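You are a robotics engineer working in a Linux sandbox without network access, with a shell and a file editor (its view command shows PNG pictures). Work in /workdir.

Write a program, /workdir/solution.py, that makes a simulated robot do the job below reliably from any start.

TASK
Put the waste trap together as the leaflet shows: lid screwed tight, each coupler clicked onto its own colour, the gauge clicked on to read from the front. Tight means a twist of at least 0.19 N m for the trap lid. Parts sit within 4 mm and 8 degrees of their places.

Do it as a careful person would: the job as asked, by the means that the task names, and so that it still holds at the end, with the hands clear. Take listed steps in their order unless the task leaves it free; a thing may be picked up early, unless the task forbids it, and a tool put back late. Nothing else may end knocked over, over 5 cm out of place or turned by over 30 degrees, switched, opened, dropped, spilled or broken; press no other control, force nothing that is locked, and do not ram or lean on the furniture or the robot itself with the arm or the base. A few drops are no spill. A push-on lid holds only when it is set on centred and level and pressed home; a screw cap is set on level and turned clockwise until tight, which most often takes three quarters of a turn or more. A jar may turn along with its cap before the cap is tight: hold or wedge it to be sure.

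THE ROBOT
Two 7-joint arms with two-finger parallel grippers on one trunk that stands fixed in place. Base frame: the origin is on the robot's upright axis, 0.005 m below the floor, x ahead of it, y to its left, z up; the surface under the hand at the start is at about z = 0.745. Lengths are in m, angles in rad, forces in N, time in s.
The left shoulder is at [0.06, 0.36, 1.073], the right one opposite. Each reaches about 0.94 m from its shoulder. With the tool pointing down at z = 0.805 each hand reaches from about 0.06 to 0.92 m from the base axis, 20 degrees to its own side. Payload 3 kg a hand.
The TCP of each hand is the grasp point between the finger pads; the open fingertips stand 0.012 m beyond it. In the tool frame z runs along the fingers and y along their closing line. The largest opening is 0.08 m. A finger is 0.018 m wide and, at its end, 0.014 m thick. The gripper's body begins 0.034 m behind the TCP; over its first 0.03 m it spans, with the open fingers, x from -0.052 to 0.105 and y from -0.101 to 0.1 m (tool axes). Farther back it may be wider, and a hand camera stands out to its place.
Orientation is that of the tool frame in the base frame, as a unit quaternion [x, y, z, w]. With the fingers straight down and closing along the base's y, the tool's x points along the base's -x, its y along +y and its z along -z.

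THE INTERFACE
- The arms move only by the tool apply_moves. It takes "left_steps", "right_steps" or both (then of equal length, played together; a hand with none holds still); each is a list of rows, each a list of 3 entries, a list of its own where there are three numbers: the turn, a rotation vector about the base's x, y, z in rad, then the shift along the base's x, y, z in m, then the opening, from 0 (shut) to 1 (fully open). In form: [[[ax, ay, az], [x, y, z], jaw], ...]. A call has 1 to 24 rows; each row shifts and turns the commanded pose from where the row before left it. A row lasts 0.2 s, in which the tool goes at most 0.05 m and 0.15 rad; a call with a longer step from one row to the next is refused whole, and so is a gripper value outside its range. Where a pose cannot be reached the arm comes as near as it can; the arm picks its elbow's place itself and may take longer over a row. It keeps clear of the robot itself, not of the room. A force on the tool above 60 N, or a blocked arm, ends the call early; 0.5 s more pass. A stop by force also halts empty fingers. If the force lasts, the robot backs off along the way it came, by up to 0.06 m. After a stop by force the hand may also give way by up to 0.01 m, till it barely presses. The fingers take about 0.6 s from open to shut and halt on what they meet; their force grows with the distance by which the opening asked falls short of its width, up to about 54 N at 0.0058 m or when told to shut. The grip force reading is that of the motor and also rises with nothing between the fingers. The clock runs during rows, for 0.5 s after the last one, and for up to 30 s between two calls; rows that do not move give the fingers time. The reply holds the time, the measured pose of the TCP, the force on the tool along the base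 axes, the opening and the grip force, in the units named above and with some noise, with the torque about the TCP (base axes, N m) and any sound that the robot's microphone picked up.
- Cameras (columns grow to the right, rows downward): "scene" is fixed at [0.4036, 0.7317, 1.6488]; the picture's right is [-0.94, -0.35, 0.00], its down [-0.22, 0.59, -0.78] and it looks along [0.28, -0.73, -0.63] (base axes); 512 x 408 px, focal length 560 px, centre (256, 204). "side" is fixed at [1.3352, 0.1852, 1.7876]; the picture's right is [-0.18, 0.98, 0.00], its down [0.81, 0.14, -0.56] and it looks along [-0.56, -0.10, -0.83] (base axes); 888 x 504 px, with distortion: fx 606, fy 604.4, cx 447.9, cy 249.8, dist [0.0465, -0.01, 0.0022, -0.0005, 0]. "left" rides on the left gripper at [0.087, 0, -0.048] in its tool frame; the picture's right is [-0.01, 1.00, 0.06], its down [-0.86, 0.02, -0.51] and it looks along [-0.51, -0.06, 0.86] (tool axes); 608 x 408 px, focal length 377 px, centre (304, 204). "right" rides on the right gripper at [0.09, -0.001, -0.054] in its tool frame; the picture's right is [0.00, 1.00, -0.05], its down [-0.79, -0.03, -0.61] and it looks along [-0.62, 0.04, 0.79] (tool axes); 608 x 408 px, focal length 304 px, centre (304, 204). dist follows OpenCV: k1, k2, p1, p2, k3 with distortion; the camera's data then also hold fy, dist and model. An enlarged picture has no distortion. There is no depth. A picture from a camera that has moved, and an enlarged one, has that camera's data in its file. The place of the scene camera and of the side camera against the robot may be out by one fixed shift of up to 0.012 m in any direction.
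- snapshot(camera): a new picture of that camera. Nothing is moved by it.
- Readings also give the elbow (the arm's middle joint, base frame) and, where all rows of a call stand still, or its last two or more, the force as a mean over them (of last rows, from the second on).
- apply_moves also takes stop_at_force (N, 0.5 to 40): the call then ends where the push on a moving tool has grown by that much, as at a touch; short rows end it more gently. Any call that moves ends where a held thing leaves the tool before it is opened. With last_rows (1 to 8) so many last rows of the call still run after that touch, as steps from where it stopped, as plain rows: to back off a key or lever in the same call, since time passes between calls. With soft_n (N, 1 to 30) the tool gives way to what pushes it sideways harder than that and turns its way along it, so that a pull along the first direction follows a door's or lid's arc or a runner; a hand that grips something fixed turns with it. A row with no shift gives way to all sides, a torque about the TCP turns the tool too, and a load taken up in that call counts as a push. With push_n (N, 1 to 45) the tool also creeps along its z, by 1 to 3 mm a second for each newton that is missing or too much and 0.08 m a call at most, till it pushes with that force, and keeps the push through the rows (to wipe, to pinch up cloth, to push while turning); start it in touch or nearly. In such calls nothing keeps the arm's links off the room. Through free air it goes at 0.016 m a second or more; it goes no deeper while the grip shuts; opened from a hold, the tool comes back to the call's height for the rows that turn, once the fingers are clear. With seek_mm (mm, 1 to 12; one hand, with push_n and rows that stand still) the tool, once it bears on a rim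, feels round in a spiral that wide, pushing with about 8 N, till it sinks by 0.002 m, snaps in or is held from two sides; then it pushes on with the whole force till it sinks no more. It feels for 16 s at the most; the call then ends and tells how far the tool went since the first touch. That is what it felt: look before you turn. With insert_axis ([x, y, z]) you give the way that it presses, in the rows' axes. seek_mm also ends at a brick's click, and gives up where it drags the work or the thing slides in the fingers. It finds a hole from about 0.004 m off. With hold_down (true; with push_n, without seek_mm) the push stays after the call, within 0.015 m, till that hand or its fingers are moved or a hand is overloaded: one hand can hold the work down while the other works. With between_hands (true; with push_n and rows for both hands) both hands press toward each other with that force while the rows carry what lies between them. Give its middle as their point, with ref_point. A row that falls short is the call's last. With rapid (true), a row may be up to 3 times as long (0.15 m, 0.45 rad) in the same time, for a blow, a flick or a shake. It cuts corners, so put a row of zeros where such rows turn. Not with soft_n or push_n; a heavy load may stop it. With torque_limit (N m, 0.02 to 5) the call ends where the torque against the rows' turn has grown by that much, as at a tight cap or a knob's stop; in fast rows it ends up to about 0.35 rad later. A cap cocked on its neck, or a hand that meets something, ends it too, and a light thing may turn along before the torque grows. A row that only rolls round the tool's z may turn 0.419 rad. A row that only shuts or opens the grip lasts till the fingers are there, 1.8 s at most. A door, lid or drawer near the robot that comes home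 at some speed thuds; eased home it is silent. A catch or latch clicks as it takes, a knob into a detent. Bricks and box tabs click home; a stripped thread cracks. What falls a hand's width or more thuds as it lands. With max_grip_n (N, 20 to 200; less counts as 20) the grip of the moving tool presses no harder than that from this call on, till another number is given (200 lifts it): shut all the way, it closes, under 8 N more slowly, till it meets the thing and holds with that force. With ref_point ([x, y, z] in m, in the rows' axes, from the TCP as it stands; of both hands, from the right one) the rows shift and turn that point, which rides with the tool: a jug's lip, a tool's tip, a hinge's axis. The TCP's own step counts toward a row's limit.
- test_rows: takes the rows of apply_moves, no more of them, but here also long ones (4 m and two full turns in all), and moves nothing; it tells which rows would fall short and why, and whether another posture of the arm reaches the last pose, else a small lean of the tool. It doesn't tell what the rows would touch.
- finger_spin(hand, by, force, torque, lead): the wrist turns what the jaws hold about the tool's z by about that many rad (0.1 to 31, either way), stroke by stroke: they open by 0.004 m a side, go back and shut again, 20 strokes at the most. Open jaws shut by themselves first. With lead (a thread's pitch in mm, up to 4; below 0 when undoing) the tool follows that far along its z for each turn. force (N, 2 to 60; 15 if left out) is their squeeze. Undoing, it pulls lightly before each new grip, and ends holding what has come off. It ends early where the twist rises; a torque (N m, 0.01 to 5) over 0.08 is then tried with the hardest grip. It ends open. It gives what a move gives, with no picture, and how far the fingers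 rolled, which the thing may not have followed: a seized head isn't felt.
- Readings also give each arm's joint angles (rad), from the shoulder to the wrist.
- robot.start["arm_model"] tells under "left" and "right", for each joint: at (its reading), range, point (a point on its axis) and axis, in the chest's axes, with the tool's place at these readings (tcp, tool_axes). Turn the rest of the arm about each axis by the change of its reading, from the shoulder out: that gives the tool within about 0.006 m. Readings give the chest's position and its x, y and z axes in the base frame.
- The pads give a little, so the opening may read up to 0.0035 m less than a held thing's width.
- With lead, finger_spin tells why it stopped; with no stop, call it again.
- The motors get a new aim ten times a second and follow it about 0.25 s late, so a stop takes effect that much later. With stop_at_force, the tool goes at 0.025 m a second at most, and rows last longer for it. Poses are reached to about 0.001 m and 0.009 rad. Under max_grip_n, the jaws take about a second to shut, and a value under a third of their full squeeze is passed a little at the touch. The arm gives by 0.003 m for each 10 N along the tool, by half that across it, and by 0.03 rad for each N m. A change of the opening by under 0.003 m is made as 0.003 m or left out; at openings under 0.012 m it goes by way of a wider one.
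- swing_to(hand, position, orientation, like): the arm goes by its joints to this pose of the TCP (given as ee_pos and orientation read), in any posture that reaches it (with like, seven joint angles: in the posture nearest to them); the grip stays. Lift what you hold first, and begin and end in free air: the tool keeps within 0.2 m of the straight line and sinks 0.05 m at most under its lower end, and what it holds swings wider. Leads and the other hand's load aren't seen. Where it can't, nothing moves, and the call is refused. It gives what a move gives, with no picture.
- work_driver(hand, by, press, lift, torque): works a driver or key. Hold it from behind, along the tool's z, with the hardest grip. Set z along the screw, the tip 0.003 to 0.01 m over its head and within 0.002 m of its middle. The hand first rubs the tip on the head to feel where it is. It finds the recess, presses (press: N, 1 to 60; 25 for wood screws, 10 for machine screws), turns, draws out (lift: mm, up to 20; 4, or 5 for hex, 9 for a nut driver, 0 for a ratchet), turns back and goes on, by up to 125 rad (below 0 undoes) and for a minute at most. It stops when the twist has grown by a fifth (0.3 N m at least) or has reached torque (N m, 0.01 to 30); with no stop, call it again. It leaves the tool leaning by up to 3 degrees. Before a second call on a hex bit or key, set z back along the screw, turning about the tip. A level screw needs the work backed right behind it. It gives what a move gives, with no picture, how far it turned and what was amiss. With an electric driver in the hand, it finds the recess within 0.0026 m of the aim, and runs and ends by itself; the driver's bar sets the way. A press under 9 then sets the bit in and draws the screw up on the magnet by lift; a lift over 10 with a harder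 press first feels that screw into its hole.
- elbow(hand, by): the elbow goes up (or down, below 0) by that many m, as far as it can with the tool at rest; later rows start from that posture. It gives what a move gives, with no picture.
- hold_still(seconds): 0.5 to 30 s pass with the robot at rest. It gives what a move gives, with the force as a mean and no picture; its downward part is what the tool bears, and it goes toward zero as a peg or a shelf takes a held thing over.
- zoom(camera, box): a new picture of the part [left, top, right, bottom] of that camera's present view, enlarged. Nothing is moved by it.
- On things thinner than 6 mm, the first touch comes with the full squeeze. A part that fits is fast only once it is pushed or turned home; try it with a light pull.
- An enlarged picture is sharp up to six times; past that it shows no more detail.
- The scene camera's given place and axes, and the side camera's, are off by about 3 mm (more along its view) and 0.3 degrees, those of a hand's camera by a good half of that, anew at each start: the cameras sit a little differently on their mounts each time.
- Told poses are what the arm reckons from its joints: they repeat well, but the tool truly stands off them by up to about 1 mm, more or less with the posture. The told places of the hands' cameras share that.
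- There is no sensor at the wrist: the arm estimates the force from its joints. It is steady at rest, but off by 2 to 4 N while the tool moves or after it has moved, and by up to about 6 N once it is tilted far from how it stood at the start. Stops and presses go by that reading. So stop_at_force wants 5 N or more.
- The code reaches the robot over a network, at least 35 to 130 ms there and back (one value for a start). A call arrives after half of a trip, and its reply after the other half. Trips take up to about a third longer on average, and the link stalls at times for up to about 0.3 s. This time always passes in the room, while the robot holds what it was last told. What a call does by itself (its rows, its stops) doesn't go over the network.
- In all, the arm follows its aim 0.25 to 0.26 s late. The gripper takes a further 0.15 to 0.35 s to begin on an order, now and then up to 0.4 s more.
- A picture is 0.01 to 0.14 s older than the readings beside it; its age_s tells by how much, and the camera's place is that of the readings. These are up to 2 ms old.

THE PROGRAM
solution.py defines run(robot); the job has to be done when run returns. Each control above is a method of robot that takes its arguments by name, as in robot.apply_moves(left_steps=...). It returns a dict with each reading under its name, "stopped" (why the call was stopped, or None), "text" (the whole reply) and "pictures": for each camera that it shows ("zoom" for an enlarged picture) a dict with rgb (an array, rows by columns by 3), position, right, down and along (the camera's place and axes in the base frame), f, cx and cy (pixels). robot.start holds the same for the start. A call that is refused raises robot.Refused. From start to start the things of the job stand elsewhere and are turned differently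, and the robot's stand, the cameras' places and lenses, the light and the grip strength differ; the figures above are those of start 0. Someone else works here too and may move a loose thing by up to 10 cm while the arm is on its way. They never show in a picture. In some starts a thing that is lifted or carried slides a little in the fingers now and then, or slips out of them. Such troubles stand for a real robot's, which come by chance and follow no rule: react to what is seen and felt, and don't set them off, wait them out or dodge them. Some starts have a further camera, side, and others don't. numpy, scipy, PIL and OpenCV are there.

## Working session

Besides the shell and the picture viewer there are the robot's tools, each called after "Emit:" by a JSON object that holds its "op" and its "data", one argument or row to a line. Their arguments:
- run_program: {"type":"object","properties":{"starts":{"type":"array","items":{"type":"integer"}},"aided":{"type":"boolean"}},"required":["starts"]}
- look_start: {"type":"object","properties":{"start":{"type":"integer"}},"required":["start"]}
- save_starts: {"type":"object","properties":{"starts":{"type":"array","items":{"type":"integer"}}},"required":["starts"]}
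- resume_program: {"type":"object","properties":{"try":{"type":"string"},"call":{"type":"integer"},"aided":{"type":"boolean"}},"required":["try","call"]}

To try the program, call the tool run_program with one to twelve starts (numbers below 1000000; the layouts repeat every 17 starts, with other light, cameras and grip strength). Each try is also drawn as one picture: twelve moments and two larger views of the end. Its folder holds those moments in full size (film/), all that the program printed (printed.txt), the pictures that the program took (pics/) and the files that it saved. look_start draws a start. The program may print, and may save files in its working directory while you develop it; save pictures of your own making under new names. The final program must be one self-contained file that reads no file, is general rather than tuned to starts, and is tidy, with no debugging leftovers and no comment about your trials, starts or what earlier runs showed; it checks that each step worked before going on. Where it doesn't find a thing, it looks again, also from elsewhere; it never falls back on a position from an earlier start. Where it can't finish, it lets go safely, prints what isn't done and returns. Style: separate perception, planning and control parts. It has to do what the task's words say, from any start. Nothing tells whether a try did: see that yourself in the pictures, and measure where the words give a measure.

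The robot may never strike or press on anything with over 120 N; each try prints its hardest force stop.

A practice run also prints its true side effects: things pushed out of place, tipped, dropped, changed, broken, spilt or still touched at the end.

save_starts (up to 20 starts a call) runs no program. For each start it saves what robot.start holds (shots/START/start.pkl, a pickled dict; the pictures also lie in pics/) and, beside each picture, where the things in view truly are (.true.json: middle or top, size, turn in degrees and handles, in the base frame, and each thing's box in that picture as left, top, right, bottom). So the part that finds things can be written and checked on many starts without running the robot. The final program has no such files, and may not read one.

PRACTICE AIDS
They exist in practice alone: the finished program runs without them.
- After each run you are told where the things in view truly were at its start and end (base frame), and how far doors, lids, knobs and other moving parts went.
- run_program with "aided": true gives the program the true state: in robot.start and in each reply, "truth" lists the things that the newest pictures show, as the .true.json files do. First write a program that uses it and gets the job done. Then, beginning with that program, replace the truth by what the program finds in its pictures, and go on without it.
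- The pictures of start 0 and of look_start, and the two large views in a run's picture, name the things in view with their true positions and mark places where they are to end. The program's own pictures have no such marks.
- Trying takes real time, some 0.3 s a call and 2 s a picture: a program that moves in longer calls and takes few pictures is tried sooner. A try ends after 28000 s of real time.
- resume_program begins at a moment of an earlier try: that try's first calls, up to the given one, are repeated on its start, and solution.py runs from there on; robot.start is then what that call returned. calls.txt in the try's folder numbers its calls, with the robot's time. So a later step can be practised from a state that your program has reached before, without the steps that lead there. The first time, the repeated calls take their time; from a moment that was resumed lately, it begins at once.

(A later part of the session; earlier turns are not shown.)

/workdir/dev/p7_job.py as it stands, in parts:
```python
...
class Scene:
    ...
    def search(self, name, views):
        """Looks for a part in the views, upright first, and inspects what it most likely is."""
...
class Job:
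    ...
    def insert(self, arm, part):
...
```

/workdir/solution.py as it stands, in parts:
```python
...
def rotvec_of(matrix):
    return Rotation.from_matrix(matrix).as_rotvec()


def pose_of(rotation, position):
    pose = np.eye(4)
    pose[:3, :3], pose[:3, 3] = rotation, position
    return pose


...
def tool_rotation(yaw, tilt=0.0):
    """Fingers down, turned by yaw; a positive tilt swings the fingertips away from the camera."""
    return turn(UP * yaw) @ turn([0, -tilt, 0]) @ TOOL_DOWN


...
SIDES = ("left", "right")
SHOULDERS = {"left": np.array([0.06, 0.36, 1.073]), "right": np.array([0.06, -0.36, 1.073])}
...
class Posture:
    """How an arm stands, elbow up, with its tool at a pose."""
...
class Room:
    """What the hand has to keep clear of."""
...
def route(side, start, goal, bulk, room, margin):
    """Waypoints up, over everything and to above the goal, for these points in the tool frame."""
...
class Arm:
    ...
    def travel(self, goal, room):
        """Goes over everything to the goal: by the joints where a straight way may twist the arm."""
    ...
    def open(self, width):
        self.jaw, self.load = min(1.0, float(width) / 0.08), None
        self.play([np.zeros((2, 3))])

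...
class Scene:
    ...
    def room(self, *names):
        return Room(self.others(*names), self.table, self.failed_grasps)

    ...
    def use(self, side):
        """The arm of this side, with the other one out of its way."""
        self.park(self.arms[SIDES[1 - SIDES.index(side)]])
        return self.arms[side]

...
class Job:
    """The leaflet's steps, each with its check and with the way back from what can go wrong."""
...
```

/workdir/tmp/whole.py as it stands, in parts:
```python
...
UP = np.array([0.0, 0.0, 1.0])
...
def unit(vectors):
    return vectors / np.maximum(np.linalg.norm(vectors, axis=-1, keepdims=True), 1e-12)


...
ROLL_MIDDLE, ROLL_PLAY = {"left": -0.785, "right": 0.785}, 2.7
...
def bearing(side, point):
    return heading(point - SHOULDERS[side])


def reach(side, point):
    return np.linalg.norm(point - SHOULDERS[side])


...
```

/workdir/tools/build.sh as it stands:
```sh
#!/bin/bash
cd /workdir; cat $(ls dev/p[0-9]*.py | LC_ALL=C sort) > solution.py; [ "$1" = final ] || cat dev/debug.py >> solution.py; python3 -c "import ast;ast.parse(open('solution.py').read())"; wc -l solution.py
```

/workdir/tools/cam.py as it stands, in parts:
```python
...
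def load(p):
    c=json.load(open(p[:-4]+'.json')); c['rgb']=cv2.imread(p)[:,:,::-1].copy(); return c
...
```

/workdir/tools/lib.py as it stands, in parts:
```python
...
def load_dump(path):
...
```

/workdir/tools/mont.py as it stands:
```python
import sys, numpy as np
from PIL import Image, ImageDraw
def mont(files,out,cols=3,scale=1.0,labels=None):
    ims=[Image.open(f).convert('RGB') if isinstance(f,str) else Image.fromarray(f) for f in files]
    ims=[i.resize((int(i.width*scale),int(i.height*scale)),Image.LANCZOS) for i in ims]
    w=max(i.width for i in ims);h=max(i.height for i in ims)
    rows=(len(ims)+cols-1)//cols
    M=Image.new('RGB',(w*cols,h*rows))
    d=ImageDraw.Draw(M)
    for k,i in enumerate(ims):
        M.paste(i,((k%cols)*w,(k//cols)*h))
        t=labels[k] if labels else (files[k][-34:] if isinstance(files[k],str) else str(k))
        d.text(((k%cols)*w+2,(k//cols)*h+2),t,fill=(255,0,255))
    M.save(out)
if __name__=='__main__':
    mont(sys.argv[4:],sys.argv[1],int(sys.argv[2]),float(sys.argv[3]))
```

Emit:
{"op": "run_program", "data": {
  "starts": [104,112,117,118,119,120,121,122,123,124,125,127],
  "aided": true
}}

```text
start 104: the program ran to its end; ended at 745 s after 427 calls; force stops 0; side effects: none; picture: runs/038_start104/film.png
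truly, at the start (base frame, m): waste trap holder middle [0.777, 0.228, 0.768], turned -87.0 degrees; waste jar middle [0.768, 0.51, 0.787], turned -79.0 degrees; float ball middle [0.655, 0.388, 0.758], turned -82.0 degrees; strainer basket middle [0.783, 0.406, 0.763], turned -82.0 degrees; pleated filter middle [0.64, 0.492, 0.76], turned -82.0 degrees; trap lid middle [0.84, -0.018, 0.756], turned -82.0 degrees; hose coupler middle [0.716, -0.025, 0.754], turned -82.0 degrees; hose coupler middle [0.723, -0.081, 0.754], turned -82.0 degrees; vacuum gauge middle [0.838, -0.119, 0.754], turned -82.0 degrees; jar tray middle [0.712, 0.449, 0.741], turned -82.0 degrees
truly, at the end (base frame, m): waste trap holder middle [0.776, 0.228, 0.768], turned -89.0 degrees; waste jar middle [0.776, 0.257, 0.794], turned -91.0 degrees; float ball middle [0.782, 0.26, 0.774], turned -51.0 degrees; strainer basket middle [0.776, 0.258, 0.828], turned 157.0 degrees; pleated filter middle [0.776, 0.258, 0.829], turned -102.0 degrees; trap lid middle [0.776, 0.257, 0.848], turned 118.0 degrees; hose coupler middle [0.783, 0.243, 0.872], turned 6.0 degrees; hose coupler middle [0.769, 0.27, 0.872], turned 55.0 degrees; vacuum gauge middle [0.777, 0.179, 0.807], turned -89.0 degrees; jar tray middle [0.712, 0.449, 0.741], turned -82.0 degrees
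basket: it slipped out of the fingers
The lid is tight with 0.85 N m.
The waste trap is together.

start 112: the program ran to its end; ended at 639 s after 373 calls; force stops 0; side effects: none; picture: runs/038_start112/film.png
truly, at the start (base frame, m): waste trap holder middle [0.741, 0.271, 0.782], turned -41.0 degrees; waste jar middle [0.686, 0.614, 0.803], turned -73.0 degrees; float ball middle [0.593, 0.482, 0.771], turned -76.0 degrees; strainer basket middle [0.711, 0.511, 0.776], turned -76.0 degrees; pleated filter middle [0.568, 0.585, 0.774], turned -76.0 degrees; trap lid middle [0.811, 0.083, 0.769], turned -76.0 degrees; hose coupler middle [0.695, 0.065, 0.766], turned -76.0 degrees; hose coupler middle [0.708, 0.009, 0.766], turned -76.0 degrees; vacuum gauge middle [0.821, -0.018, 0.766], turned -76.0 degrees; fittings tray middle [0.768, 0.024, 0.752], turned -76.0 degrees; jar tray middle [0.639, 0.548, 0.752], turned -76.0 degrees
truly, at the end (base frame, m): waste trap holder middle [0.741, 0.271, 0.782], turned -41.0 degrees; waste jar middle [0.717, 0.292, 0.811], turned -43.0 degrees; float ball middle [0.713, 0.298, 0.789], turned -64.0 degrees; strainer basket middle [0.717, 0.291, 0.848], turned -89.0 degrees; pleated filter middle [0.717, 0.292, 0.85], turned -108.0 degrees; trap lid middle [0.717, 0.292, 0.87], turned -87.0 degrees; hose coupler middle [0.716, 0.308, 0.896], turned -73.0 degrees; hose coupler middle [0.718, 0.275, 0.896], turned -93.0 degrees; vacuum gauge middle [0.782, 0.235, 0.826], turned -41.0 degrees; jar tray middle [0.639, 0.548, 0.752], turned -76.0 degrees
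The lid is tight with 0.69 N m.
The waste trap is together.

start 117: the program ran to its end; ended at 618 s after 386 calls; force stops 0; side effects: none; picture: runs/038_start117/film.png
truly, at the start (base frame, m): waste trap holder middle [0.748, 0.267, 0.772], turned -43.0 degrees; waste jar middle [0.704, 0.597, 0.791], turned -75.0 degrees; float ball middle [0.599, 0.47, 0.761], turned -78.0 degrees; strainer basket middle [0.725, 0.496, 0.766], turned -78.0 degrees; pleated filter middle [0.578, 0.571, 0.764], turned -78.0 degrees; trap lid middle [0.811, 0.057, 0.759], turned -78.0 degrees; hose coupler middle [0.688, 0.041, 0.757], turned -78.0 degrees; hose coupler middle [0.699, -0.014, 0.757], turned -78.0 degrees; vacuum gauge middle [0.816, -0.042, 0.757], turned -78.0 degrees; fittings tray middle [0.762, -0.001, 0.743], turned -78.0 degrees; jar tray middle [0.652, 0.534, 0.743], turned -78.0 degrees
truly, at the end (base frame, m): waste trap holder middle [0.748, 0.267, 0.772], turned -44.0 degrees; waste jar middle [0.727, 0.288, 0.799], turned -45.0 degrees; float ball middle [0.726, 0.281, 0.778], turned -121.0 degrees; strainer basket middle [0.727, 0.287, 0.834], turned -95.0 degrees; pleated filter middle [0.727, 0.286, 0.835], turned -106.0 degrees; trap lid middle [0.727, 0.288, 0.855], turned 178.0 degrees; hose coupler middle [0.743, 0.287, 0.879], turned -51.0 degrees; hose coupler middle [0.711, 0.288, 0.879], turned -20.0 degrees; vacuum gauge middle [0.785, 0.231, 0.812], turned -44.0 degrees; jar tray middle [0.652, 0.534, 0.743], turned -78.0 degrees
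jar: the jar is not where it was expected
The lid is tight with 0.73 N m.
The waste trap is together.

start 118: the program ran to its end; ended at 747 s after 461 calls; force stops 0; side effects: none; picture: runs/038_start118/film.png
truly, at the start (base frame, m): waste trap holder middle [0.817, 0.142, 0.767], turned -65.0 degrees; waste jar middle [0.746, 0.464, 0.786], turned -74.0 degrees; float ball middle [0.653, 0.334, 0.757], turned -77.0 degrees; strainer basket middle [0.77, 0.361, 0.762], turned -77.0 degrees; pleated filter middle [0.628, 0.437, 0.759], turned -77.0 degrees; trap lid middle [0.877, -0.058, 0.755], turned -85.0 degrees; hose coupler middle [0.76, -0.058, 0.752], turned -85.0 degrees; hose coupler middle [0.765, -0.116, 0.752], turned -85.0 degrees; vacuum gauge middle [0.872, -0.16, 0.752], turned -85.0 degrees; jar tray middle [0.699, 0.399, 0.739], turned -77.0 degrees; fittings tray middle [0.825, -0.11, 0.739], turned -85.0 degrees; blue plug middle [0.953, -0.329, 0.74], turned 100.0 degrees
truly, at the end (base frame, m): waste trap holder middle [0.816, 0.142, 0.767], turned -67.0 degrees; waste jar middle [0.804, 0.169, 0.794], turned -68.0 degrees; float ball middle [0.801, 0.171, 0.774], turned -77.0 degrees; strainer basket middle [0.805, 0.169, 0.828], turned -27.0 degrees; pleated filter middle [0.804, 0.169, 0.83], turned -31.0 degrees; trap lid middle [0.804, 0.169, 0.849], turned 67.0 degrees; hose coupler middle [0.798, 0.154, 0.873], turned 24.0 degrees; hose coupler middle [0.81, 0.183, 0.873], turned -158.0 degrees; vacuum gauge middle [0.836, 0.095, 0.807], turned -67.0 degrees; jar tray middle [0.699, 0.399, 0.739], turned -77.0 degrees
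The lid is tight with 0.49 N m.
red coupler: the red coupler is not where it was expected
The waste trap is together.

start 119: the program ran to its end; ended at 617 s after 365 calls; force stops 0; side effects: none; picture: runs/038_start119/film.png
truly, at the start (base frame, m): waste trap holder middle [0.792, -0.277, 0.779], turned -84.0 degrees; waste jar middle [0.906, 0.068, 0.798], turned -102.0 degrees; float ball middle [0.761, -0.005, 0.769], turned -105.0 degrees; strainer basket middle [0.878, -0.037, 0.774], turned -105.0 degrees; pleated filter middle [0.789, 0.1, 0.771], turned -105.0 degrees; trap lid middle [0.766, -0.467, 0.767], turned -105.0 degrees; hose coupler middle [0.656, -0.428, 0.764], turned -105.0 degrees; hose coupler middle [0.641, -0.485, 0.764], turned -105.0 degrees; vacuum gauge middle [0.727, -0.564, 0.764], turned -105.0 degrees; jar tray middle [0.834, 0.031, 0.751], turned -105.0 degrees; fittings tray middle [0.7, -0.501, 0.751], turned -105.0 degrees
truly, at the end (base frame, m): waste trap holder middle [0.792, -0.277, 0.779], turned -84.0 degrees; waste jar middle [0.789, -0.247, 0.806], turned -86.0 degrees; float ball middle [0.783, -0.244, 0.785], turned 36.0 degrees; strainer basket middle [0.789, -0.247, 0.84], turned -11.0 degrees; pleated filter middle [0.789, -0.246, 0.842], turned 118.0 degrees; trap lid middle [0.789, -0.247, 0.861], turned -53.0 degrees; hose coupler middle [0.78, -0.235, 0.885], turned -89.0 degrees; hose coupler middle [0.798, -0.26, 0.885], turned -119.0 degrees; vacuum gauge middle [0.797, -0.327, 0.819], turned -84.0 degrees; fittings tray middle [0.7, -0.501, 0.751], turned -105.0 degrees
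The lid is tight with 0.51 N m.
The waste trap is together.

start 120: the program ran to its end; ended at 806 s after 450 calls; force stops 0; side effects: none; picture: runs/038_start120/film.png
truly, at the start (base frame, m): waste trap holder middle [0.816, -0.241, 0.765], turned -106.0 degrees; waste jar middle [0.9, 0.086, 0.784], turned -101.0 degrees; float ball middle [0.756, 0.009, 0.755], turned -104.0 degrees; strainer basket middle [0.873, -0.02, 0.76], turned -104.0 degrees; pleated filter middle [0.782, 0.116, 0.757], turned -104.0 degrees; trap lid middle [0.773, -0.417, 0.753], turned -104.0 degrees; hose coupler middle [0.662, -0.38, 0.751], turned -104.0 degrees; hose coupler middle [0.648, -0.438, 0.751], turned -104.0 degrees; vacuum gauge middle [0.735, -0.515, 0.751], turned -104.0 degrees; fittings tray middle [0.707, -0.452, 0.737], turned -104.0 degrees
truly, at the end (base frame, m): waste trap holder middle [0.816, -0.241, 0.765], turned -106.0 degrees; waste jar middle [0.824, -0.213, 0.792], turned 163.0 degrees; float ball middle [0.822, -0.209, 0.772], turned 137.0 degrees; strainer basket middle [0.823, -0.213, 0.826], turned -176.0 degrees; pleated filter middle [0.823, -0.213, 0.828], turned -17.0 degrees; trap lid middle [0.824, -0.213, 0.847], turned 51.0 degrees; hose coupler middle [0.814, -0.225, 0.871], turned -23.0 degrees; hose coupler middle [0.834, -0.201, 0.871], turned 177.0 degrees; vacuum gauge middle [0.802, -0.29, 0.805], turned -106.0 degrees; fittings tray middle [0.707, -0.452, 0.737], turned -104.0 degrees
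The lid is tight with 0.99 N m.
The waste trap is together.

start 121: the program ran to its end; ended at 654 s after 388 calls; force stops 0; side effects: none; picture: runs/038_start121/film.png
truly, at the start (base frame, m): waste trap holder middle [0.777, 0.228, 0.768], turned -87.0 degrees; waste jar middle [0.768, 0.51, 0.787], turned -79.0 degrees; float ball middle [0.655, 0.388, 0.758], turned -82.0 degrees; strainer basket middle [0.783, 0.406, 0.763], turned -82.0 degrees; pleated filter middle [0.64, 0.492, 0.76], turned -82.0 degrees; trap lid middle [0.84, -0.018, 0.756], turned -82.0 degrees; hose coupler middle [0.716, -0.025, 0.754], turned -82.0 degrees; hose coupler middle [0.723, -0.081, 0.754], turned -82.0 degrees; vacuum gauge middle [0.839, -0.119, 0.754], turned -82.0 degrees; fittings tray middle [0.787, -0.073, 0.741], turned -82.0 degrees; jar tray middle [0.712, 0.449, 0.741], turned -82.0 degrees
truly, at the end (base frame, m): waste trap holder middle [0.777, 0.228, 0.768], turned -88.0 degrees; waste jar middle [0.776, 0.257, 0.794], turned -90.0 degrees; float ball middle [0.772, 0.257, 0.774], turned -85.0 degrees; strainer basket middle [0.775, 0.256, 0.828], turned -93.0 degrees; pleated filter middle [0.775, 0.255, 0.829], turned -118.0 degrees; trap lid middle [0.776, 0.257, 0.848], turned 119.0 degrees; hose coupler middle [0.783, 0.244, 0.872], turned 5.0 degrees; hose coupler middle [0.768, 0.27, 0.872], turned 54.0 degrees; vacuum gauge middle [0.778, 0.178, 0.807], turned -88.0 degrees; jar tray middle [0.712, 0.449, 0.741], turned -82.0 degrees
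The lid is tight with 0.64 N m.
gauge: the gauge is not where it was expected
The waste trap is together.

start 122: the program ran to its end; ended at 598 s after 358 calls; force stops 0; side effects: none; picture: runs/038_start122/film.png
truly, at the start (base frame, m): waste trap holder middle [0.789, -0.141, 0.767], turned -96.0 degrees; waste jar middle [0.863, 0.126, 0.785], turned -100.0 degrees; float ball middle [0.718, 0.05, 0.756], turned -103.0 degrees; strainer basket middle [0.84, 0.022, 0.761], turned -103.0 degrees; pleated filter middle [0.741, 0.153, 0.759], turned -103.0 degrees; trap lid middle [0.742, -0.399, 0.755], turned -115.0 degrees; hose coupler middle [0.637, -0.339, 0.752], turned -115.0 degrees; hose coupler middle [0.612, -0.391, 0.752], turned -115.0 degrees; vacuum gauge middle [0.685, -0.485, 0.752], turned -115.0 degrees; jar tray middle [0.791, 0.088, 0.74], turned -103.0 degrees; fittings tray middle [0.669, -0.418, 0.74], turned -115.0 degrees
truly, at the end (base frame, m): waste trap holder middle [0.789, -0.141, 0.767], turned -96.0 degrees; waste jar middle [0.792, -0.112, 0.792], turned -98.0 degrees; float ball middle [0.791, -0.117, 0.772], turned 160.0 degrees; strainer basket middle [0.792, -0.113, 0.825], turned -120.0 degrees; pleated filter middle [0.792, -0.113, 0.827], turned -17.0 degrees; trap lid middle [0.792, -0.112, 0.845], turned -66.0 degrees; hose coupler middle [0.786, -0.099, 0.868], turned -19.0 degrees; hose coupler middle [0.798, -0.126, 0.868], turned -20.0 degrees; vacuum gauge middle [0.784, -0.189, 0.805], turned -96.0 degrees; fittings tray middle [0.669, -0.418, 0.74], turned -115.0 degrees; blue plug middle [0.703, -0.672, 0.741], turned 74.0 degrees
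jar: the jar is not where it was expected
The lid is tight with 0.80 N m.
The waste trap is together.

start 123: the program ran to its end; ended at 651 s after 408 calls; force stops 0; side effects: none; picture: runs/038_start123/film.png
truly, at the start (base frame, m): waste trap holder middle [0.784, 0.148, 0.77], turned -46.0 degrees; waste jar middle [0.744, 0.45, 0.789], turned -78.0 degrees; float ball middle [0.634, 0.328, 0.759], turned -81.0 degrees; strainer basket middle [0.76, 0.347, 0.764], turned -81.0 degrees; pleated filter middle [0.618, 0.431, 0.761], turned -81.0 degrees; trap lid middle [0.817, -0.091, 0.757], turned -81.0 degrees; hose coupler middle [0.695, -0.101, 0.754], turned -81.0 degrees; hose coupler middle [0.704, -0.157, 0.754], turned -81.0 degrees; vacuum gauge middle [0.819, -0.192, 0.754], turned -81.0 degrees; fittings tray middle [0.767, -0.147, 0.741], turned -81.0 degrees; jar tray middle [0.689, 0.389, 0.741], turned -81.0 degrees; blue plug middle [0.887, -0.349, 0.741], turned 92.0 degrees; yellow plug middle [0.909, -0.33, 0.741], turned 93.0 degrees; blue plug middle [0.891, -0.375, 0.741], turned 91.0 degrees; red plug middle [0.932, -0.31, 0.741], turned -67.0 degrees
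truly, at the end (base frame, m): waste trap holder middle [0.784, 0.148, 0.77], turned -46.0 degrees; waste jar middle [0.763, 0.17, 0.797], turned -47.0 degrees; float ball middle [0.759, 0.17, 0.776], turned 15.0 degrees; strainer basket middle [0.762, 0.169, 0.833], turned -100.0 degrees; pleated filter middle [0.762, 0.169, 0.834], turned -110.0 degrees; trap lid middle [0.763, 0.17, 0.854], turned -62.0 degrees; hose coupler middle [0.755, 0.184, 0.879], turned -177.0 degrees; hose coupler middle [0.77, 0.155, 0.879], turned 67.0 degrees; vacuum gauge middle [0.821, 0.111, 0.811], turned -45.0 degrees; jar tray middle [0.689, 0.389, 0.741], turned -81.0 degrees
The lid is tight with 0.68 N m.
The waste trap is together.

start 124: the program ran to its end; ended at 637 s after 385 calls; force stops 0; side effects: none; picture: runs/038_start124/film.png
truly, at the start (base frame, m): waste trap holder middle [0.804, 0.064, 0.768], turned -90.0 degrees; waste jar middle [0.793, 0.35, 0.788], turned -85.0 degrees; float ball middle [0.673, 0.239, 0.755], turned -88.0 degrees; strainer basket middle [0.796, 0.244, 0.761], turned -88.0 degrees; pleated filter middle [0.669, 0.346, 0.758], turned -88.0 degrees; trap lid middle [0.8, -0.199, 0.754], turned -90.0 degrees; hose coupler middle [0.681, -0.19, 0.751], turned -90.0 degrees; hose coupler middle [0.681, -0.248, 0.751], turned -90.0 degrees; vacuum gauge middle [0.786, -0.301, 0.751], turned -90.0 degrees; jar tray middle [0.733, 0.295, 0.736], turned -88.0 degrees; fittings tray middle [0.743, -0.248, 0.736], turned -90.0 degrees
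truly, at the end (base frame, m): waste trap holder middle [0.804, 0.064, 0.768], turned -90.0 degrees; waste jar middle [0.803, 0.097, 0.797], turned -92.0 degrees; float ball middle [0.802, 0.098, 0.775], turned 20.0 degrees; strainer basket middle [0.804, 0.098, 0.835], turned -29.0 degrees; pleated filter middle [0.803, 0.098, 0.836], turned -9.0 degrees; trap lid middle [0.803, 0.097, 0.857], turned 23.0 degrees; hose coupler middle [0.788, 0.09, 0.884], turned -167.0 degrees; hose coupler middle [0.819, 0.103, 0.884], turned -147.0 degrees; vacuum gauge middle [0.804, 0.008, 0.812], turned -90.0 degrees
The lid is tight with 0.49 N m.
The waste trap is together.

start 125: the program ran to its end; ended at 576 s after 333 calls; force stops 0; side effects: none; picture: runs/038_start125/film.png
truly, at the start (base frame, m): waste trap holder middle [0.763, 0.157, 0.777], turned -86.0 degrees; waste jar middle [0.73, 0.476, 0.797], turned -76.0 degrees; float ball middle [0.623, 0.35, 0.764], turned -79.0 degrees; strainer basket middle [0.749, 0.374, 0.77], turned -79.0 degrees; pleated filter middle [0.604, 0.453, 0.768], turned -79.0 degrees; trap lid middle [0.814, -0.043, 0.763], turned -79.0 degrees; hose coupler middle [0.691, -0.056, 0.76], turned -79.0 degrees; hose coupler middle [0.701, -0.112, 0.76], turned -79.0 degrees; vacuum gauge middle [0.817, -0.143, 0.76], turned -79.0 degrees; fittings tray middle [0.764, -0.1, 0.746], turned -79.0 degrees; jar tray middle [0.676, 0.413, 0.746], turned -79.0 degrees
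truly, at the end (base frame, m): waste trap holder middle [0.763, 0.157, 0.777], turned -87.0 degrees; waste jar middle [0.761, 0.189, 0.806], turned -88.0 degrees; float ball middle [0.761, 0.181, 0.784], turned -87.0 degrees; strainer basket middle [0.76, 0.189, 0.843], turned -98.0 degrees; pleated filter middle [0.76, 0.189, 0.845], turned -108.0 degrees; trap lid middle [0.761, 0.189, 0.866], turned 45.0 degrees; hose coupler middle [0.749, 0.177, 0.892], turned -124.0 degrees; hose coupler middle [0.773, 0.201, 0.892], turned 84.0 degrees; vacuum gauge middle [0.766, 0.102, 0.82], turned -87.0 degrees; jar tray middle [0.676, 0.413, 0.746], turned -79.0 degrees
The lid is tight with 0.59 N m.
The waste trap is together.

start 127: the program ran to its end; ended at 1660 s after 887 calls; force stops 0; side effects: none; picture: runs/038_start127/film.png
truly, at the start (base frame, m): waste trap holder middle [0.8, 0.153, 0.777], turned -82.0 degrees; waste jar middle [0.743, 0.48, 0.796], turned -77.0 degrees; float ball middle [0.637, 0.358, 0.768], turned -80.0 degrees; strainer basket middle [0.761, 0.38, 0.772], turned -80.0 degrees; pleated filter middle [0.62, 0.459, 0.77], turned -80.0 degrees; trap lid middle [0.823, -0.059, 0.766], turned -79.0 degrees; hose coupler middle [0.703, -0.074, 0.763], turned -79.0 degrees; hose coupler middle [0.713, -0.128, 0.763], turned -79.0 degrees; vacuum gauge middle [0.827, -0.158, 0.763], turned -79.0 degrees; fittings tray middle [0.775, -0.116, 0.75], turned -79.0 degrees; jar tray middle [0.69, 0.419, 0.75], turned -80.0 degrees; blue plug middle [0.902, -0.315, 0.751], turned 93.0 degrees; yellow plug middle [0.924, -0.295, 0.751], turned 95.0 degrees; red plug middle [0.946, -0.275, 0.751], turned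 -67.0 degrees
truly, at the end (base frame, m): waste trap holder middle [0.798, 0.153, 0.777], turned -86.0 degrees; waste jar middle [0.796, 0.181, 0.803], turned -87.0 degrees; float ball middle [0.791, 0.186, 0.783], turned -91.0 degrees; strainer basket middle [0.796, 0.181, 0.836], turned -47.0 degrees; pleated filter middle [0.796, 0.182, 0.838], turned -156.0 degrees; trap lid middle [0.796, 0.181, 0.856], turned 148.0 degrees; hose coupler middle [0.809, 0.173, 0.879], turned 129.0 degrees; hose coupler middle [0.783, 0.189, 0.879], turned 120.0 degrees; vacuum gauge middle [0.644, 0.085, 0.761], turned -166.0 degrees; jar tray middle [0.69, 0.419, 0.75], turned -80.0 degrees
The lid is tight with 0.76 N m.
gauge: the gauge is not where it was expected
gauge: the arm fell short
gauge: the arm fell short
gauge: the arm fell short
gauge: the arm fell short
gauge: the arm fell short
gauge: the arm fell short
gauge: the arm fell short
gauge: the arm fell short
gauge: the arm fell short
gauge: the arm fell short
Stopped: the gauge would not go on
Not done: gauge.
```

```bash
cd /workdir; n=$(grep -n "gauge is not where" runs/038_start127/log.txt | head -1 | cut -d: -f1); sed -n "$((n-2)),$((n+32))p" runs/038_start127/log.txt | cut -c1-260; grep PLAN runs/038_start127/log.txt | tail -9 | cut -c1-100; echo; awk '$1>=36 && $1<=125' runs/038_start120/log.txt | grep -v " look " | cut -c1-130 | head -30
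```

```text
315 540s PLAN gauge left tilt 0.2 cost 0.3 
318 551s   look gauge 1 e0.99 c0.88 last0.99 sh1.00 err [-0.3  0.1  0.3] dy-0.4
320 553s TROUBLE the gauge is not where it was expected
320 553s   look gauge 2 e0.52 c0.68 last0.02 sh1.00 err [ 16.7 -69.9  -1.7] dy-5.4 lean 0.1/51
332 574s   INSPECT holder True 0.78 err [0.3 0.  0.1] dy0.0
336 581s   find gauge q0.39 [ 677.8 -590.5  763.4] lean 0
345 600s   INSPECT gauge False 0.08 err [  44.1 -671.2   -0.1] dy75.0 lean 0.0/51
345 600s   find gauge q0.40 [ 679.2 -595.6  761.4] lean 0
345 600s   find gauge q0.47 [ 566.2 -353.1  763.6] lean 20
345 600s   find gauge q0.54 [ 470.5 -276.3  763.3] lean 54
345 600s   find gauge q0.53 [494.1 -50.  766. ] lean 72
345 600s   find gauge q0.44 [491.1  70.  766.8] lean 88
345 600s   find gauge q0.48 [497.3 -47.  769.5] lean 106
345 600s   find gauge q0.24 [481.3  30.  765.6] lean 163
345 600s   find gauge q0.31 [456.8 -71.4 761. ] lean 180
353 641s   INSPECT gauge False 0.10 err [-183.1 -362.8   -0.5] dy81.1 lean 54.0/51
361 655s   INSPECT gauge False 0.12 err [-144.5 -141.2    2.9] dy81.2 lean 72.0/51
369 668s   INSPECT gauge False 0.09 err [ -78.2 -441.     2.1] dy56.2 lean 20.0/51
369 668s   find gauge q0.36 [ 565.4 -342.5  784. ] lean 0
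369 668s   find gauge q0.37 [ 475.1 -266.8  786.1] lean 20
369 668s   find gauge q0.50 [ 494.5 -101.4  785.8] lean 54
369 668s   find gauge q0.56 [473.6 -59.7 788.5] lean 72
369 668s   find gauge q0.43 [473.4  33.7 789.3] lean 88
369 668s   find gauge q0.62 [466.  -37.5 792. ] lean 106
369 668s   find gauge q0.38 [ 479.4 -257.5  788.1] lean 163
369 668s   find gauge q0.26 [496.7  64.2 783.5] lean 180
377 710s   INSPECT gauge False 0.04 err [-172.4 -121.5   32.5] dy84.4 lean 106.0/51
385 723s   INSPECT gauge False 0.11 err [-160.6 -149.5   27.4] dy78.8 lean 72.0/51
393 736s   INSPECT gauge False 0.09 err [-149.1 -187.6   23.1] dy97.6 lean 54.0/51
402 750s   find gauge q0.41 [644.1  78.8 763.4] lean 0
410 766s   INSPECT gauge True 0.90 err [ 0.7 -0.5  0.1] dy0.2 lean 50.6/51
418 784s PLAN gauge left tilt 0.4 cost 0.5 via [733.5 -44.1] lean 7
422 801s   look gauge 1 e0.99 c0.89 last0.99 sh1.00 err [ 0.8 -0.7  0.3] dy0.3 lean 50.6/51
424 803s   look gauge 2 e0.93 c0.91 last0.87 sh1.00 err [ 0.7 -0.8 -0.2] dy0.2 lean 50.6/51
425 807s    lower [ 0.  -0.2 -0.9] F[ 1.1 -1.9  0.9] tw0.05 w61.0 z768.2 strain[ 0.  -0.2 -0.9] q1 0.1
468 878s PLAN gauge left tilt 0.4 cost 0.5 via [733.5 -44.1] lean 7
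518 972s PLAN gauge left tilt 0.4 cost 0.5 via [733.5 -44.1] lean 7
568 1065s PLAN gauge left tilt 0.4 cost 0.5 via [733.5 -44.1] lean 7
618 1158s PLAN gauge left tilt 0.4 cost 0.5 via [733.5 -44.1] lean 7
668 1248s PLAN gauge left tilt 0.4 cost 0.5 via [733.5 -44.1] lean 7
718 1339s PLAN gauge left tilt 0.4 cost 0.5 via [733.5 -44.1] lean 7
768 1430s PLAN gauge left tilt 0.4 cost 0.5 via [733.5 -44.1] lean 7
818 1522s PLAN gauge left tilt 0.4 cost 0.5 via [733.5 -44.1] lean 7
868 1613s PLAN gauge left tilt 0.4 cost 0.5 via [733.5 -44.1] lean 7

43 103s PLAN jar left tilt -0.6 cost 1.1 via [ 690. -105.] lean 0
50 118s    lower [-0.1 -1.   1.3] F[-0.3  0.8  3.1] tw-0.23 w74.1 z820.5 strain[-0.1 -1.   1.3] q1 -0.1
52 120s    close  F[-0.8  0.9  3.1] tw-0.25 w53.0 z820.5 strain[-0.1 -1.1  1.3] q1 -0.1
56 130s   load q0.83/0.91 jar 117 moved [0. 0. 0.] err [ 0.4 -0.8  0.4] dy-0.1
58 134s    lower [-0.  -0.2  5.9] F[0.4 0.7 2.6] tw-0.16 w53.0 z816.0 strain[0. 0. 0.] q1 0.3
74 159s   INSPECT jar False 0.01 err [52.1 82.3  1. ] dy-0.4
74 159s   find jar q0.68 [ 686.7 -105.5  785. ] lean 0
83 178s   INSPECT jar False 0.02 err [50.7 82.4  5.6] dy68.5
83 178s   find jar q0.69 [ 688.2 -105.4  783. ] lean 0
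83 178s   find jar q0.36 [ 697.2 -104.9  788.8] lean 20
83 178s   find jar q0.21 [ 681.7 -100.6  784.3] lean 54
83 178s   find jar q0.27 [ 700.9 -110.4  774.6] lean 72
83 178s   find jar q0.49 [ 788.8 -372.   762.6] lean 88
83 178s   find jar q0.33 [631.3 -81.1 771.1] lean 106
83 178s   find jar q0.25 [ 659.6 -106.5  787.6] lean 163
83 178s   find jar q0.17 [ 690.9 -107.5  782.6] lean 180
92 214s   INSPECT jar False 0.02 err [47.8 83.4  4.5] dy90.1
101 232s   INSPECT jar False 0.34 err [ 148.6 -187.1  -31.3] dy-142.9 lean 84.9/0
110 250s   INSPECT jar False 0.01 err [58.5 88.4 11.1] dy-1.0 lean 20.0/0
110 250s   find jar q0.36 [ 680.6 -115.6  806.3] lean 0
110 250s   find jar q0.29 [ 663.7 -106.4  812.1] lean 20
110 250s   find jar q0.19 [682.1 -72.5 807.6] lean 54
110 250s   find jar q0.23 [ 688.3 -105.8  797.9] lean 72
110 250s   find jar q0.41 [ 753.2 -362.4  785.9] lean 88
110 250s   find jar q0.30 [619.9 -79.1 794.4] lean 106
110 250s   find jar q0.21 [ 668.4 -133.2  810.9] lean 163
110 250s   find jar q0.13 [ 678.8 -103.7  805.9] lean 180
119 285s   INSPECT jar False 0.10 err [ 121.7 -182.2    4.2] dy-106.5 lean 88.0/0
```

```bash
cd /workdir && awk '$1>=425 && $1<=440' runs/038_start127/log.txt | cut -c1-300; sed -n 426,436p runs/038_start127/calls.txt | cut -c1-250;  awk '$1>=119 && $1<=140' runs/038_start120/log.txt | cut -c1-130; python3 - <<'EOF'
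import sys; sys.path.insert(0,'/workdir/tools')
from lib import *
n,b,V,t,d=load_dump(sorted(glob.glob('runs/038_start127/d*search*'))[0])
n,b,V2,t,d=load_dump(sorted(glob.glob('runs/038_start120/d*search*'))[0])
mont([v.rgb for v in V]+[V2[0].rgb,'runs/038_start120/v0074_insp0.jpg'],'tmp/m.png',4,0.62)
EOF
```

```text
425 807s    lower [ 0.  -0.2 -0.9] F[ 1.1 -1.9  0.9] tw0.05 w61.0 z768.2 strain[ 0.  -0.2 -0.9] q1 0.1
426 807s   look gauge 3 e0.92 c0.94 last0.89 sh1.00 err [ 0.7 -0.8 -0.3] dy0.3 lean 50.6/51
427 809s    close  F[ 1.1 -1.9  1.1] tw0.04 w39.4 z768.4 strain[ 0.  -0.2 -0.7] q1 0.1
429 815s    ! ['left hand out of reach, approached as far as the arm can: row 22 (row 22: the arm is stretched; short by 0.03 m and 0.105 rad)']
429 815s TROUBLE the arm fell short
431 820s   load q0.95/0.94 gauge 122 moved [0. 0. 0.] err [-0.2 -0.9  0.2] dy-0.3 lean 50.6/51
433 825s    lower [ 0.1 -0.5 10.4] F[ 0.7 -2.4  2.6] tw0.03 w39.4 z768.6 strain[0. 0. 0.] q1 0.1
426 806.9 s zoom
427 809.1 s apply_moves
428 809.2 s zoom
429 815.0 s apply_moves
430 820.2 s apply_moves
431 820.3 s zoom
432 821.5 s apply_moves
433 825.1 s apply_moves
434 826.3 s apply_moves
435 827.7 s apply_moves
436 830.5 s apply_moves
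119 285s   INSPECT jar False 0.10 err [ 121.7 -182.2    4.2] dy-106.5 lean 88.0/0
128 302s   INSPECT jar False 0.02 err [39.7 68.7 30.1] dy89.8
137 316s   find jar q0.72 [ 637.2 -181.3  785. ] lean 0
```

View /workdir/tmp/m.png

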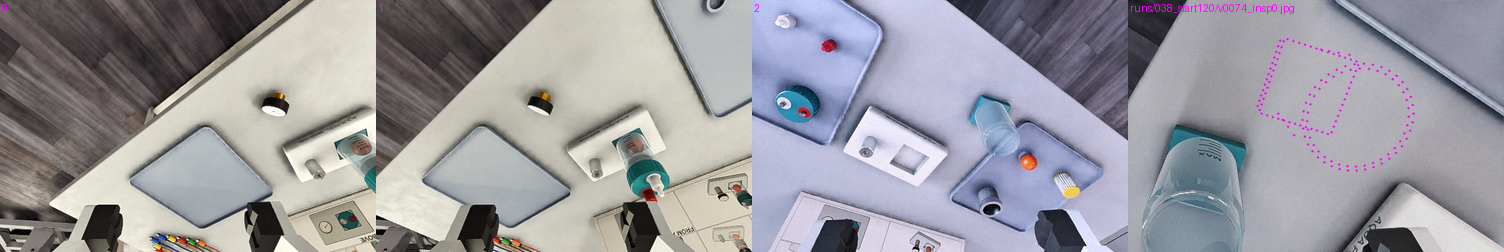

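```bash
cd /workdir && tools/build.sh final && cat >> solution.py <<'EOF'

def run(robot):
    import pickle
    job=Job(robot); rng=np.random.default_rng(0); out=[]
    for side in SIDES:
        arm=job.scene.use(side); arm.travel(pose_of(tool_rotation(0),[0.68,SHOULDERS[side][1]*0.7,0.95]),job.scene.room())
        n=0
        while n<300:
            g=pose_of(tool_rotation(rng.uniform(-3.14,3.14),rng.uniform(-0.95,0.95)),[rng.uniform(.55,.95),np.sign(SHOULDERS[side][1])*rng.uniform(-.3,.6),rng.uniform(.76,.92)])
            p=Posture(side,g)
            if not 0<p.spare<(0.04 if n%3 else 0.3): continue
            n+=1
            path=route(side,arm.pose,g,arm.bulk,Room([],0.5,[]),0.0); path=[path[i] for i in np.unique(np.linspace(0,len(path)-1,24).astype(int))]
            rows=[[rotvec_of(b[:3,:3]@a[:3,:3].T).tolist(),(b-a)[:3,3].tolist(),1.0] for a,b in zip(path,path[1:])]
            try: r=robot.test_rows(**{side+'_steps':rows}); t=r['text']
            except robot.Refused as e: t='REFUSED '+str(e)
            out.append((side,g,len(rows),t))
    pickle.dump(out,open('reach.pkl','wb')); print(list(r.keys()))
EOF
```

```text
1932 solution.py
```

Emit:
{"op": "run_program", "data": {
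  "starts": [127],
  "aided": true
}}

```text
start 127: the program ran to its end; ended at 73 s after 604 calls; force stops 0; side effects: none; picture: runs/039_start127/film.png
truly, at the start (base frame, m): waste trap holder middle [0.8, 0.153, 0.777], turned -82.0 degrees; waste jar middle [0.743, 0.48, 0.796], turned -77.0 degrees; float ball middle [0.637, 0.358, 0.768], turned -80.0 degrees; strainer basket middle [0.761, 0.38, 0.772], turned -80.0 degrees; pleated filter middle [0.62, 0.459, 0.77], turned -80.0 degrees; trap lid middle [0.823, -0.059, 0.766], turned -79.0 degrees; hose coupler middle [0.703, -0.074, 0.763], turned -79.0 degrees; hose coupler middle [0.713, -0.128, 0.763], turned -79.0 degrees; vacuum gauge middle [0.827, -0.158, 0.763], turned -79.0 degrees; fittings tray middle [0.775, -0.116, 0.75], turned -79.0 degrees; jar tray middle [0.69, 0.419, 0.75], turned -80.0 degrees; blue plug middle [0.902, -0.315, 0.751], turned 93.0 degrees; yellow plug middle [0.924, -0.295, 0.751], turned 95.0 degrees; red plug middle [0.946, -0.275, 0.751], turned -67.0 degrees
truly, at the end (base frame, m): waste trap holder middle [0.8, 0.153, 0.777], turned -82.0 degrees; waste jar middle [0.743, 0.48, 0.796], turned -77.0 degrees; float ball middle [0.637, 0.358, 0.768], turned -80.0 degrees; strainer basket middle [0.761, 0.38, 0.772], turned -80.0 degrees; pleated filter middle [0.62, 0.459, 0.77], turned -80.0 degrees; trap lid middle [0.823, -0.059, 0.766], turned -79.0 degrees; hose coupler middle [0.703, -0.074, 0.763], turned -79.0 degrees; hose coupler middle [0.713, -0.128, 0.763], turned -79.0 degrees; vacuum gauge middle [0.827, -0.158, 0.763], turned -79.0 degrees; fittings tray middle [0.775, -0.116, 0.75], turned -79.0 degrees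; blue plug middle [0.902, -0.315, 0.751], turned 93.0 degrees; blue plug middle [0.907, -0.341, 0.751], turned 93.0 degrees; yellow plug middle [0.924, -0.295, 0.751], turned 95.0 degrees; red plug middle [0.946, -0.275, 0.751], turned -67.0 degrees; yellow plug middle [0.934, -0.352, 0.751], turned -56.0 degrees; green plug middle [0.968, -0.255, 0.751], turned -76.0 degrees
['stopped', 'text', 'every row is in reach', 'truth', 'pictures']
```

```bash
cd /workdir && cat > tmp/u6.py <<'EOF'
import sys,re; sys.path.insert(0,'/workdir/tools')
from lib import *
D=pickle.load(open(sorted(glob.glob('/workdir/runs/*/reach.pkl'))[-1],'rb'))
C=Counter(re.sub(r'[\d.]+','#',t)[:60] for *_,t in D); print(C.most_common(4))
bad=[d for d in D if 'short' in d[3] and re.search(r'\b%d\b'%d[2],d[3])]
print(len(bad)); print(bad[0][3]); print(bad[5][3])
R=[]
for side,g,n,t in bad:
    p=Posture(side,g); out=unit((g[:3,3]-SHOULDERS[side])*[1,1,0]); lat=np.cross(UP,out)*(1 if side=='left' else -1)
    R.append((p.spare,'%s spare %.3f out %.2f lat %.2f bend %.2f roll %.1f bear %.1f'%(side[0],p.spare,g[:3,2]@out,g[:3,2]@lat,p.bend,p.roll-ROLL_MIDDLE[side],bearing(side,g[:3,3])),re.findall(r'row \d+: ([^)]*)',t)[-1:] ))
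for r in sorted(R)[::max(1,len(R)//25)]: print(r[1],str(r[2])[:90])
EOF
python3 tmp/u6.py
```

```text
[('every row is in reach', 600)]
0Traceback (most recent call last):
  File "/workdir/tmp/u6.py", line 6, in <module>
    print(len(bad)); print(bad[0][3]); print(bad[5][3])
                           ~~~^^^
IndexError: list index out of range
```

```bash
cd /workdir && ls && ls dev tools && wc -l dev/*.py && cat tools/build.sh
```

```text
dev
pics
runs
shots
solution.py
start0
tmp
tools
dev:
aid.py
base0.py
debug.py
drop.py
p1_geometry.py
p2_models.py
p2b_dims.py
p3_perception.py
p4_survey.py
p5_planning.py
p6_control.py
p7_job.py

tools:
build.sh
cam.py
dims.py
ed.py
errs.py
lib.py
mont.py
sum.sh
tab.py
   35 dev/aid.py
   53 dev/base0.py
  102 dev/debug.py
   38 dev/drop.py
   92 dev/p1_geometry.py
  178 dev/p2_models.py
   93 dev/p2b_dims.py
  355 dev/p3_perception.py
  169 dev/p4_survey.py
  309 dev/p5_planning.py
  215 dev/p6_control.py
  521 dev/p7_job.py
 2160 total
#!/bin/bash
cd /workdir; cat $(ls dev/p[0-9]*.py | LC_ALL=C sort) > solution.py; [ "$1" = final ] || cat dev/debug.py >> solution.py; python3 -c "import ast;ast.parse(open('solution.py').read())"; wc -l solution.py
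```

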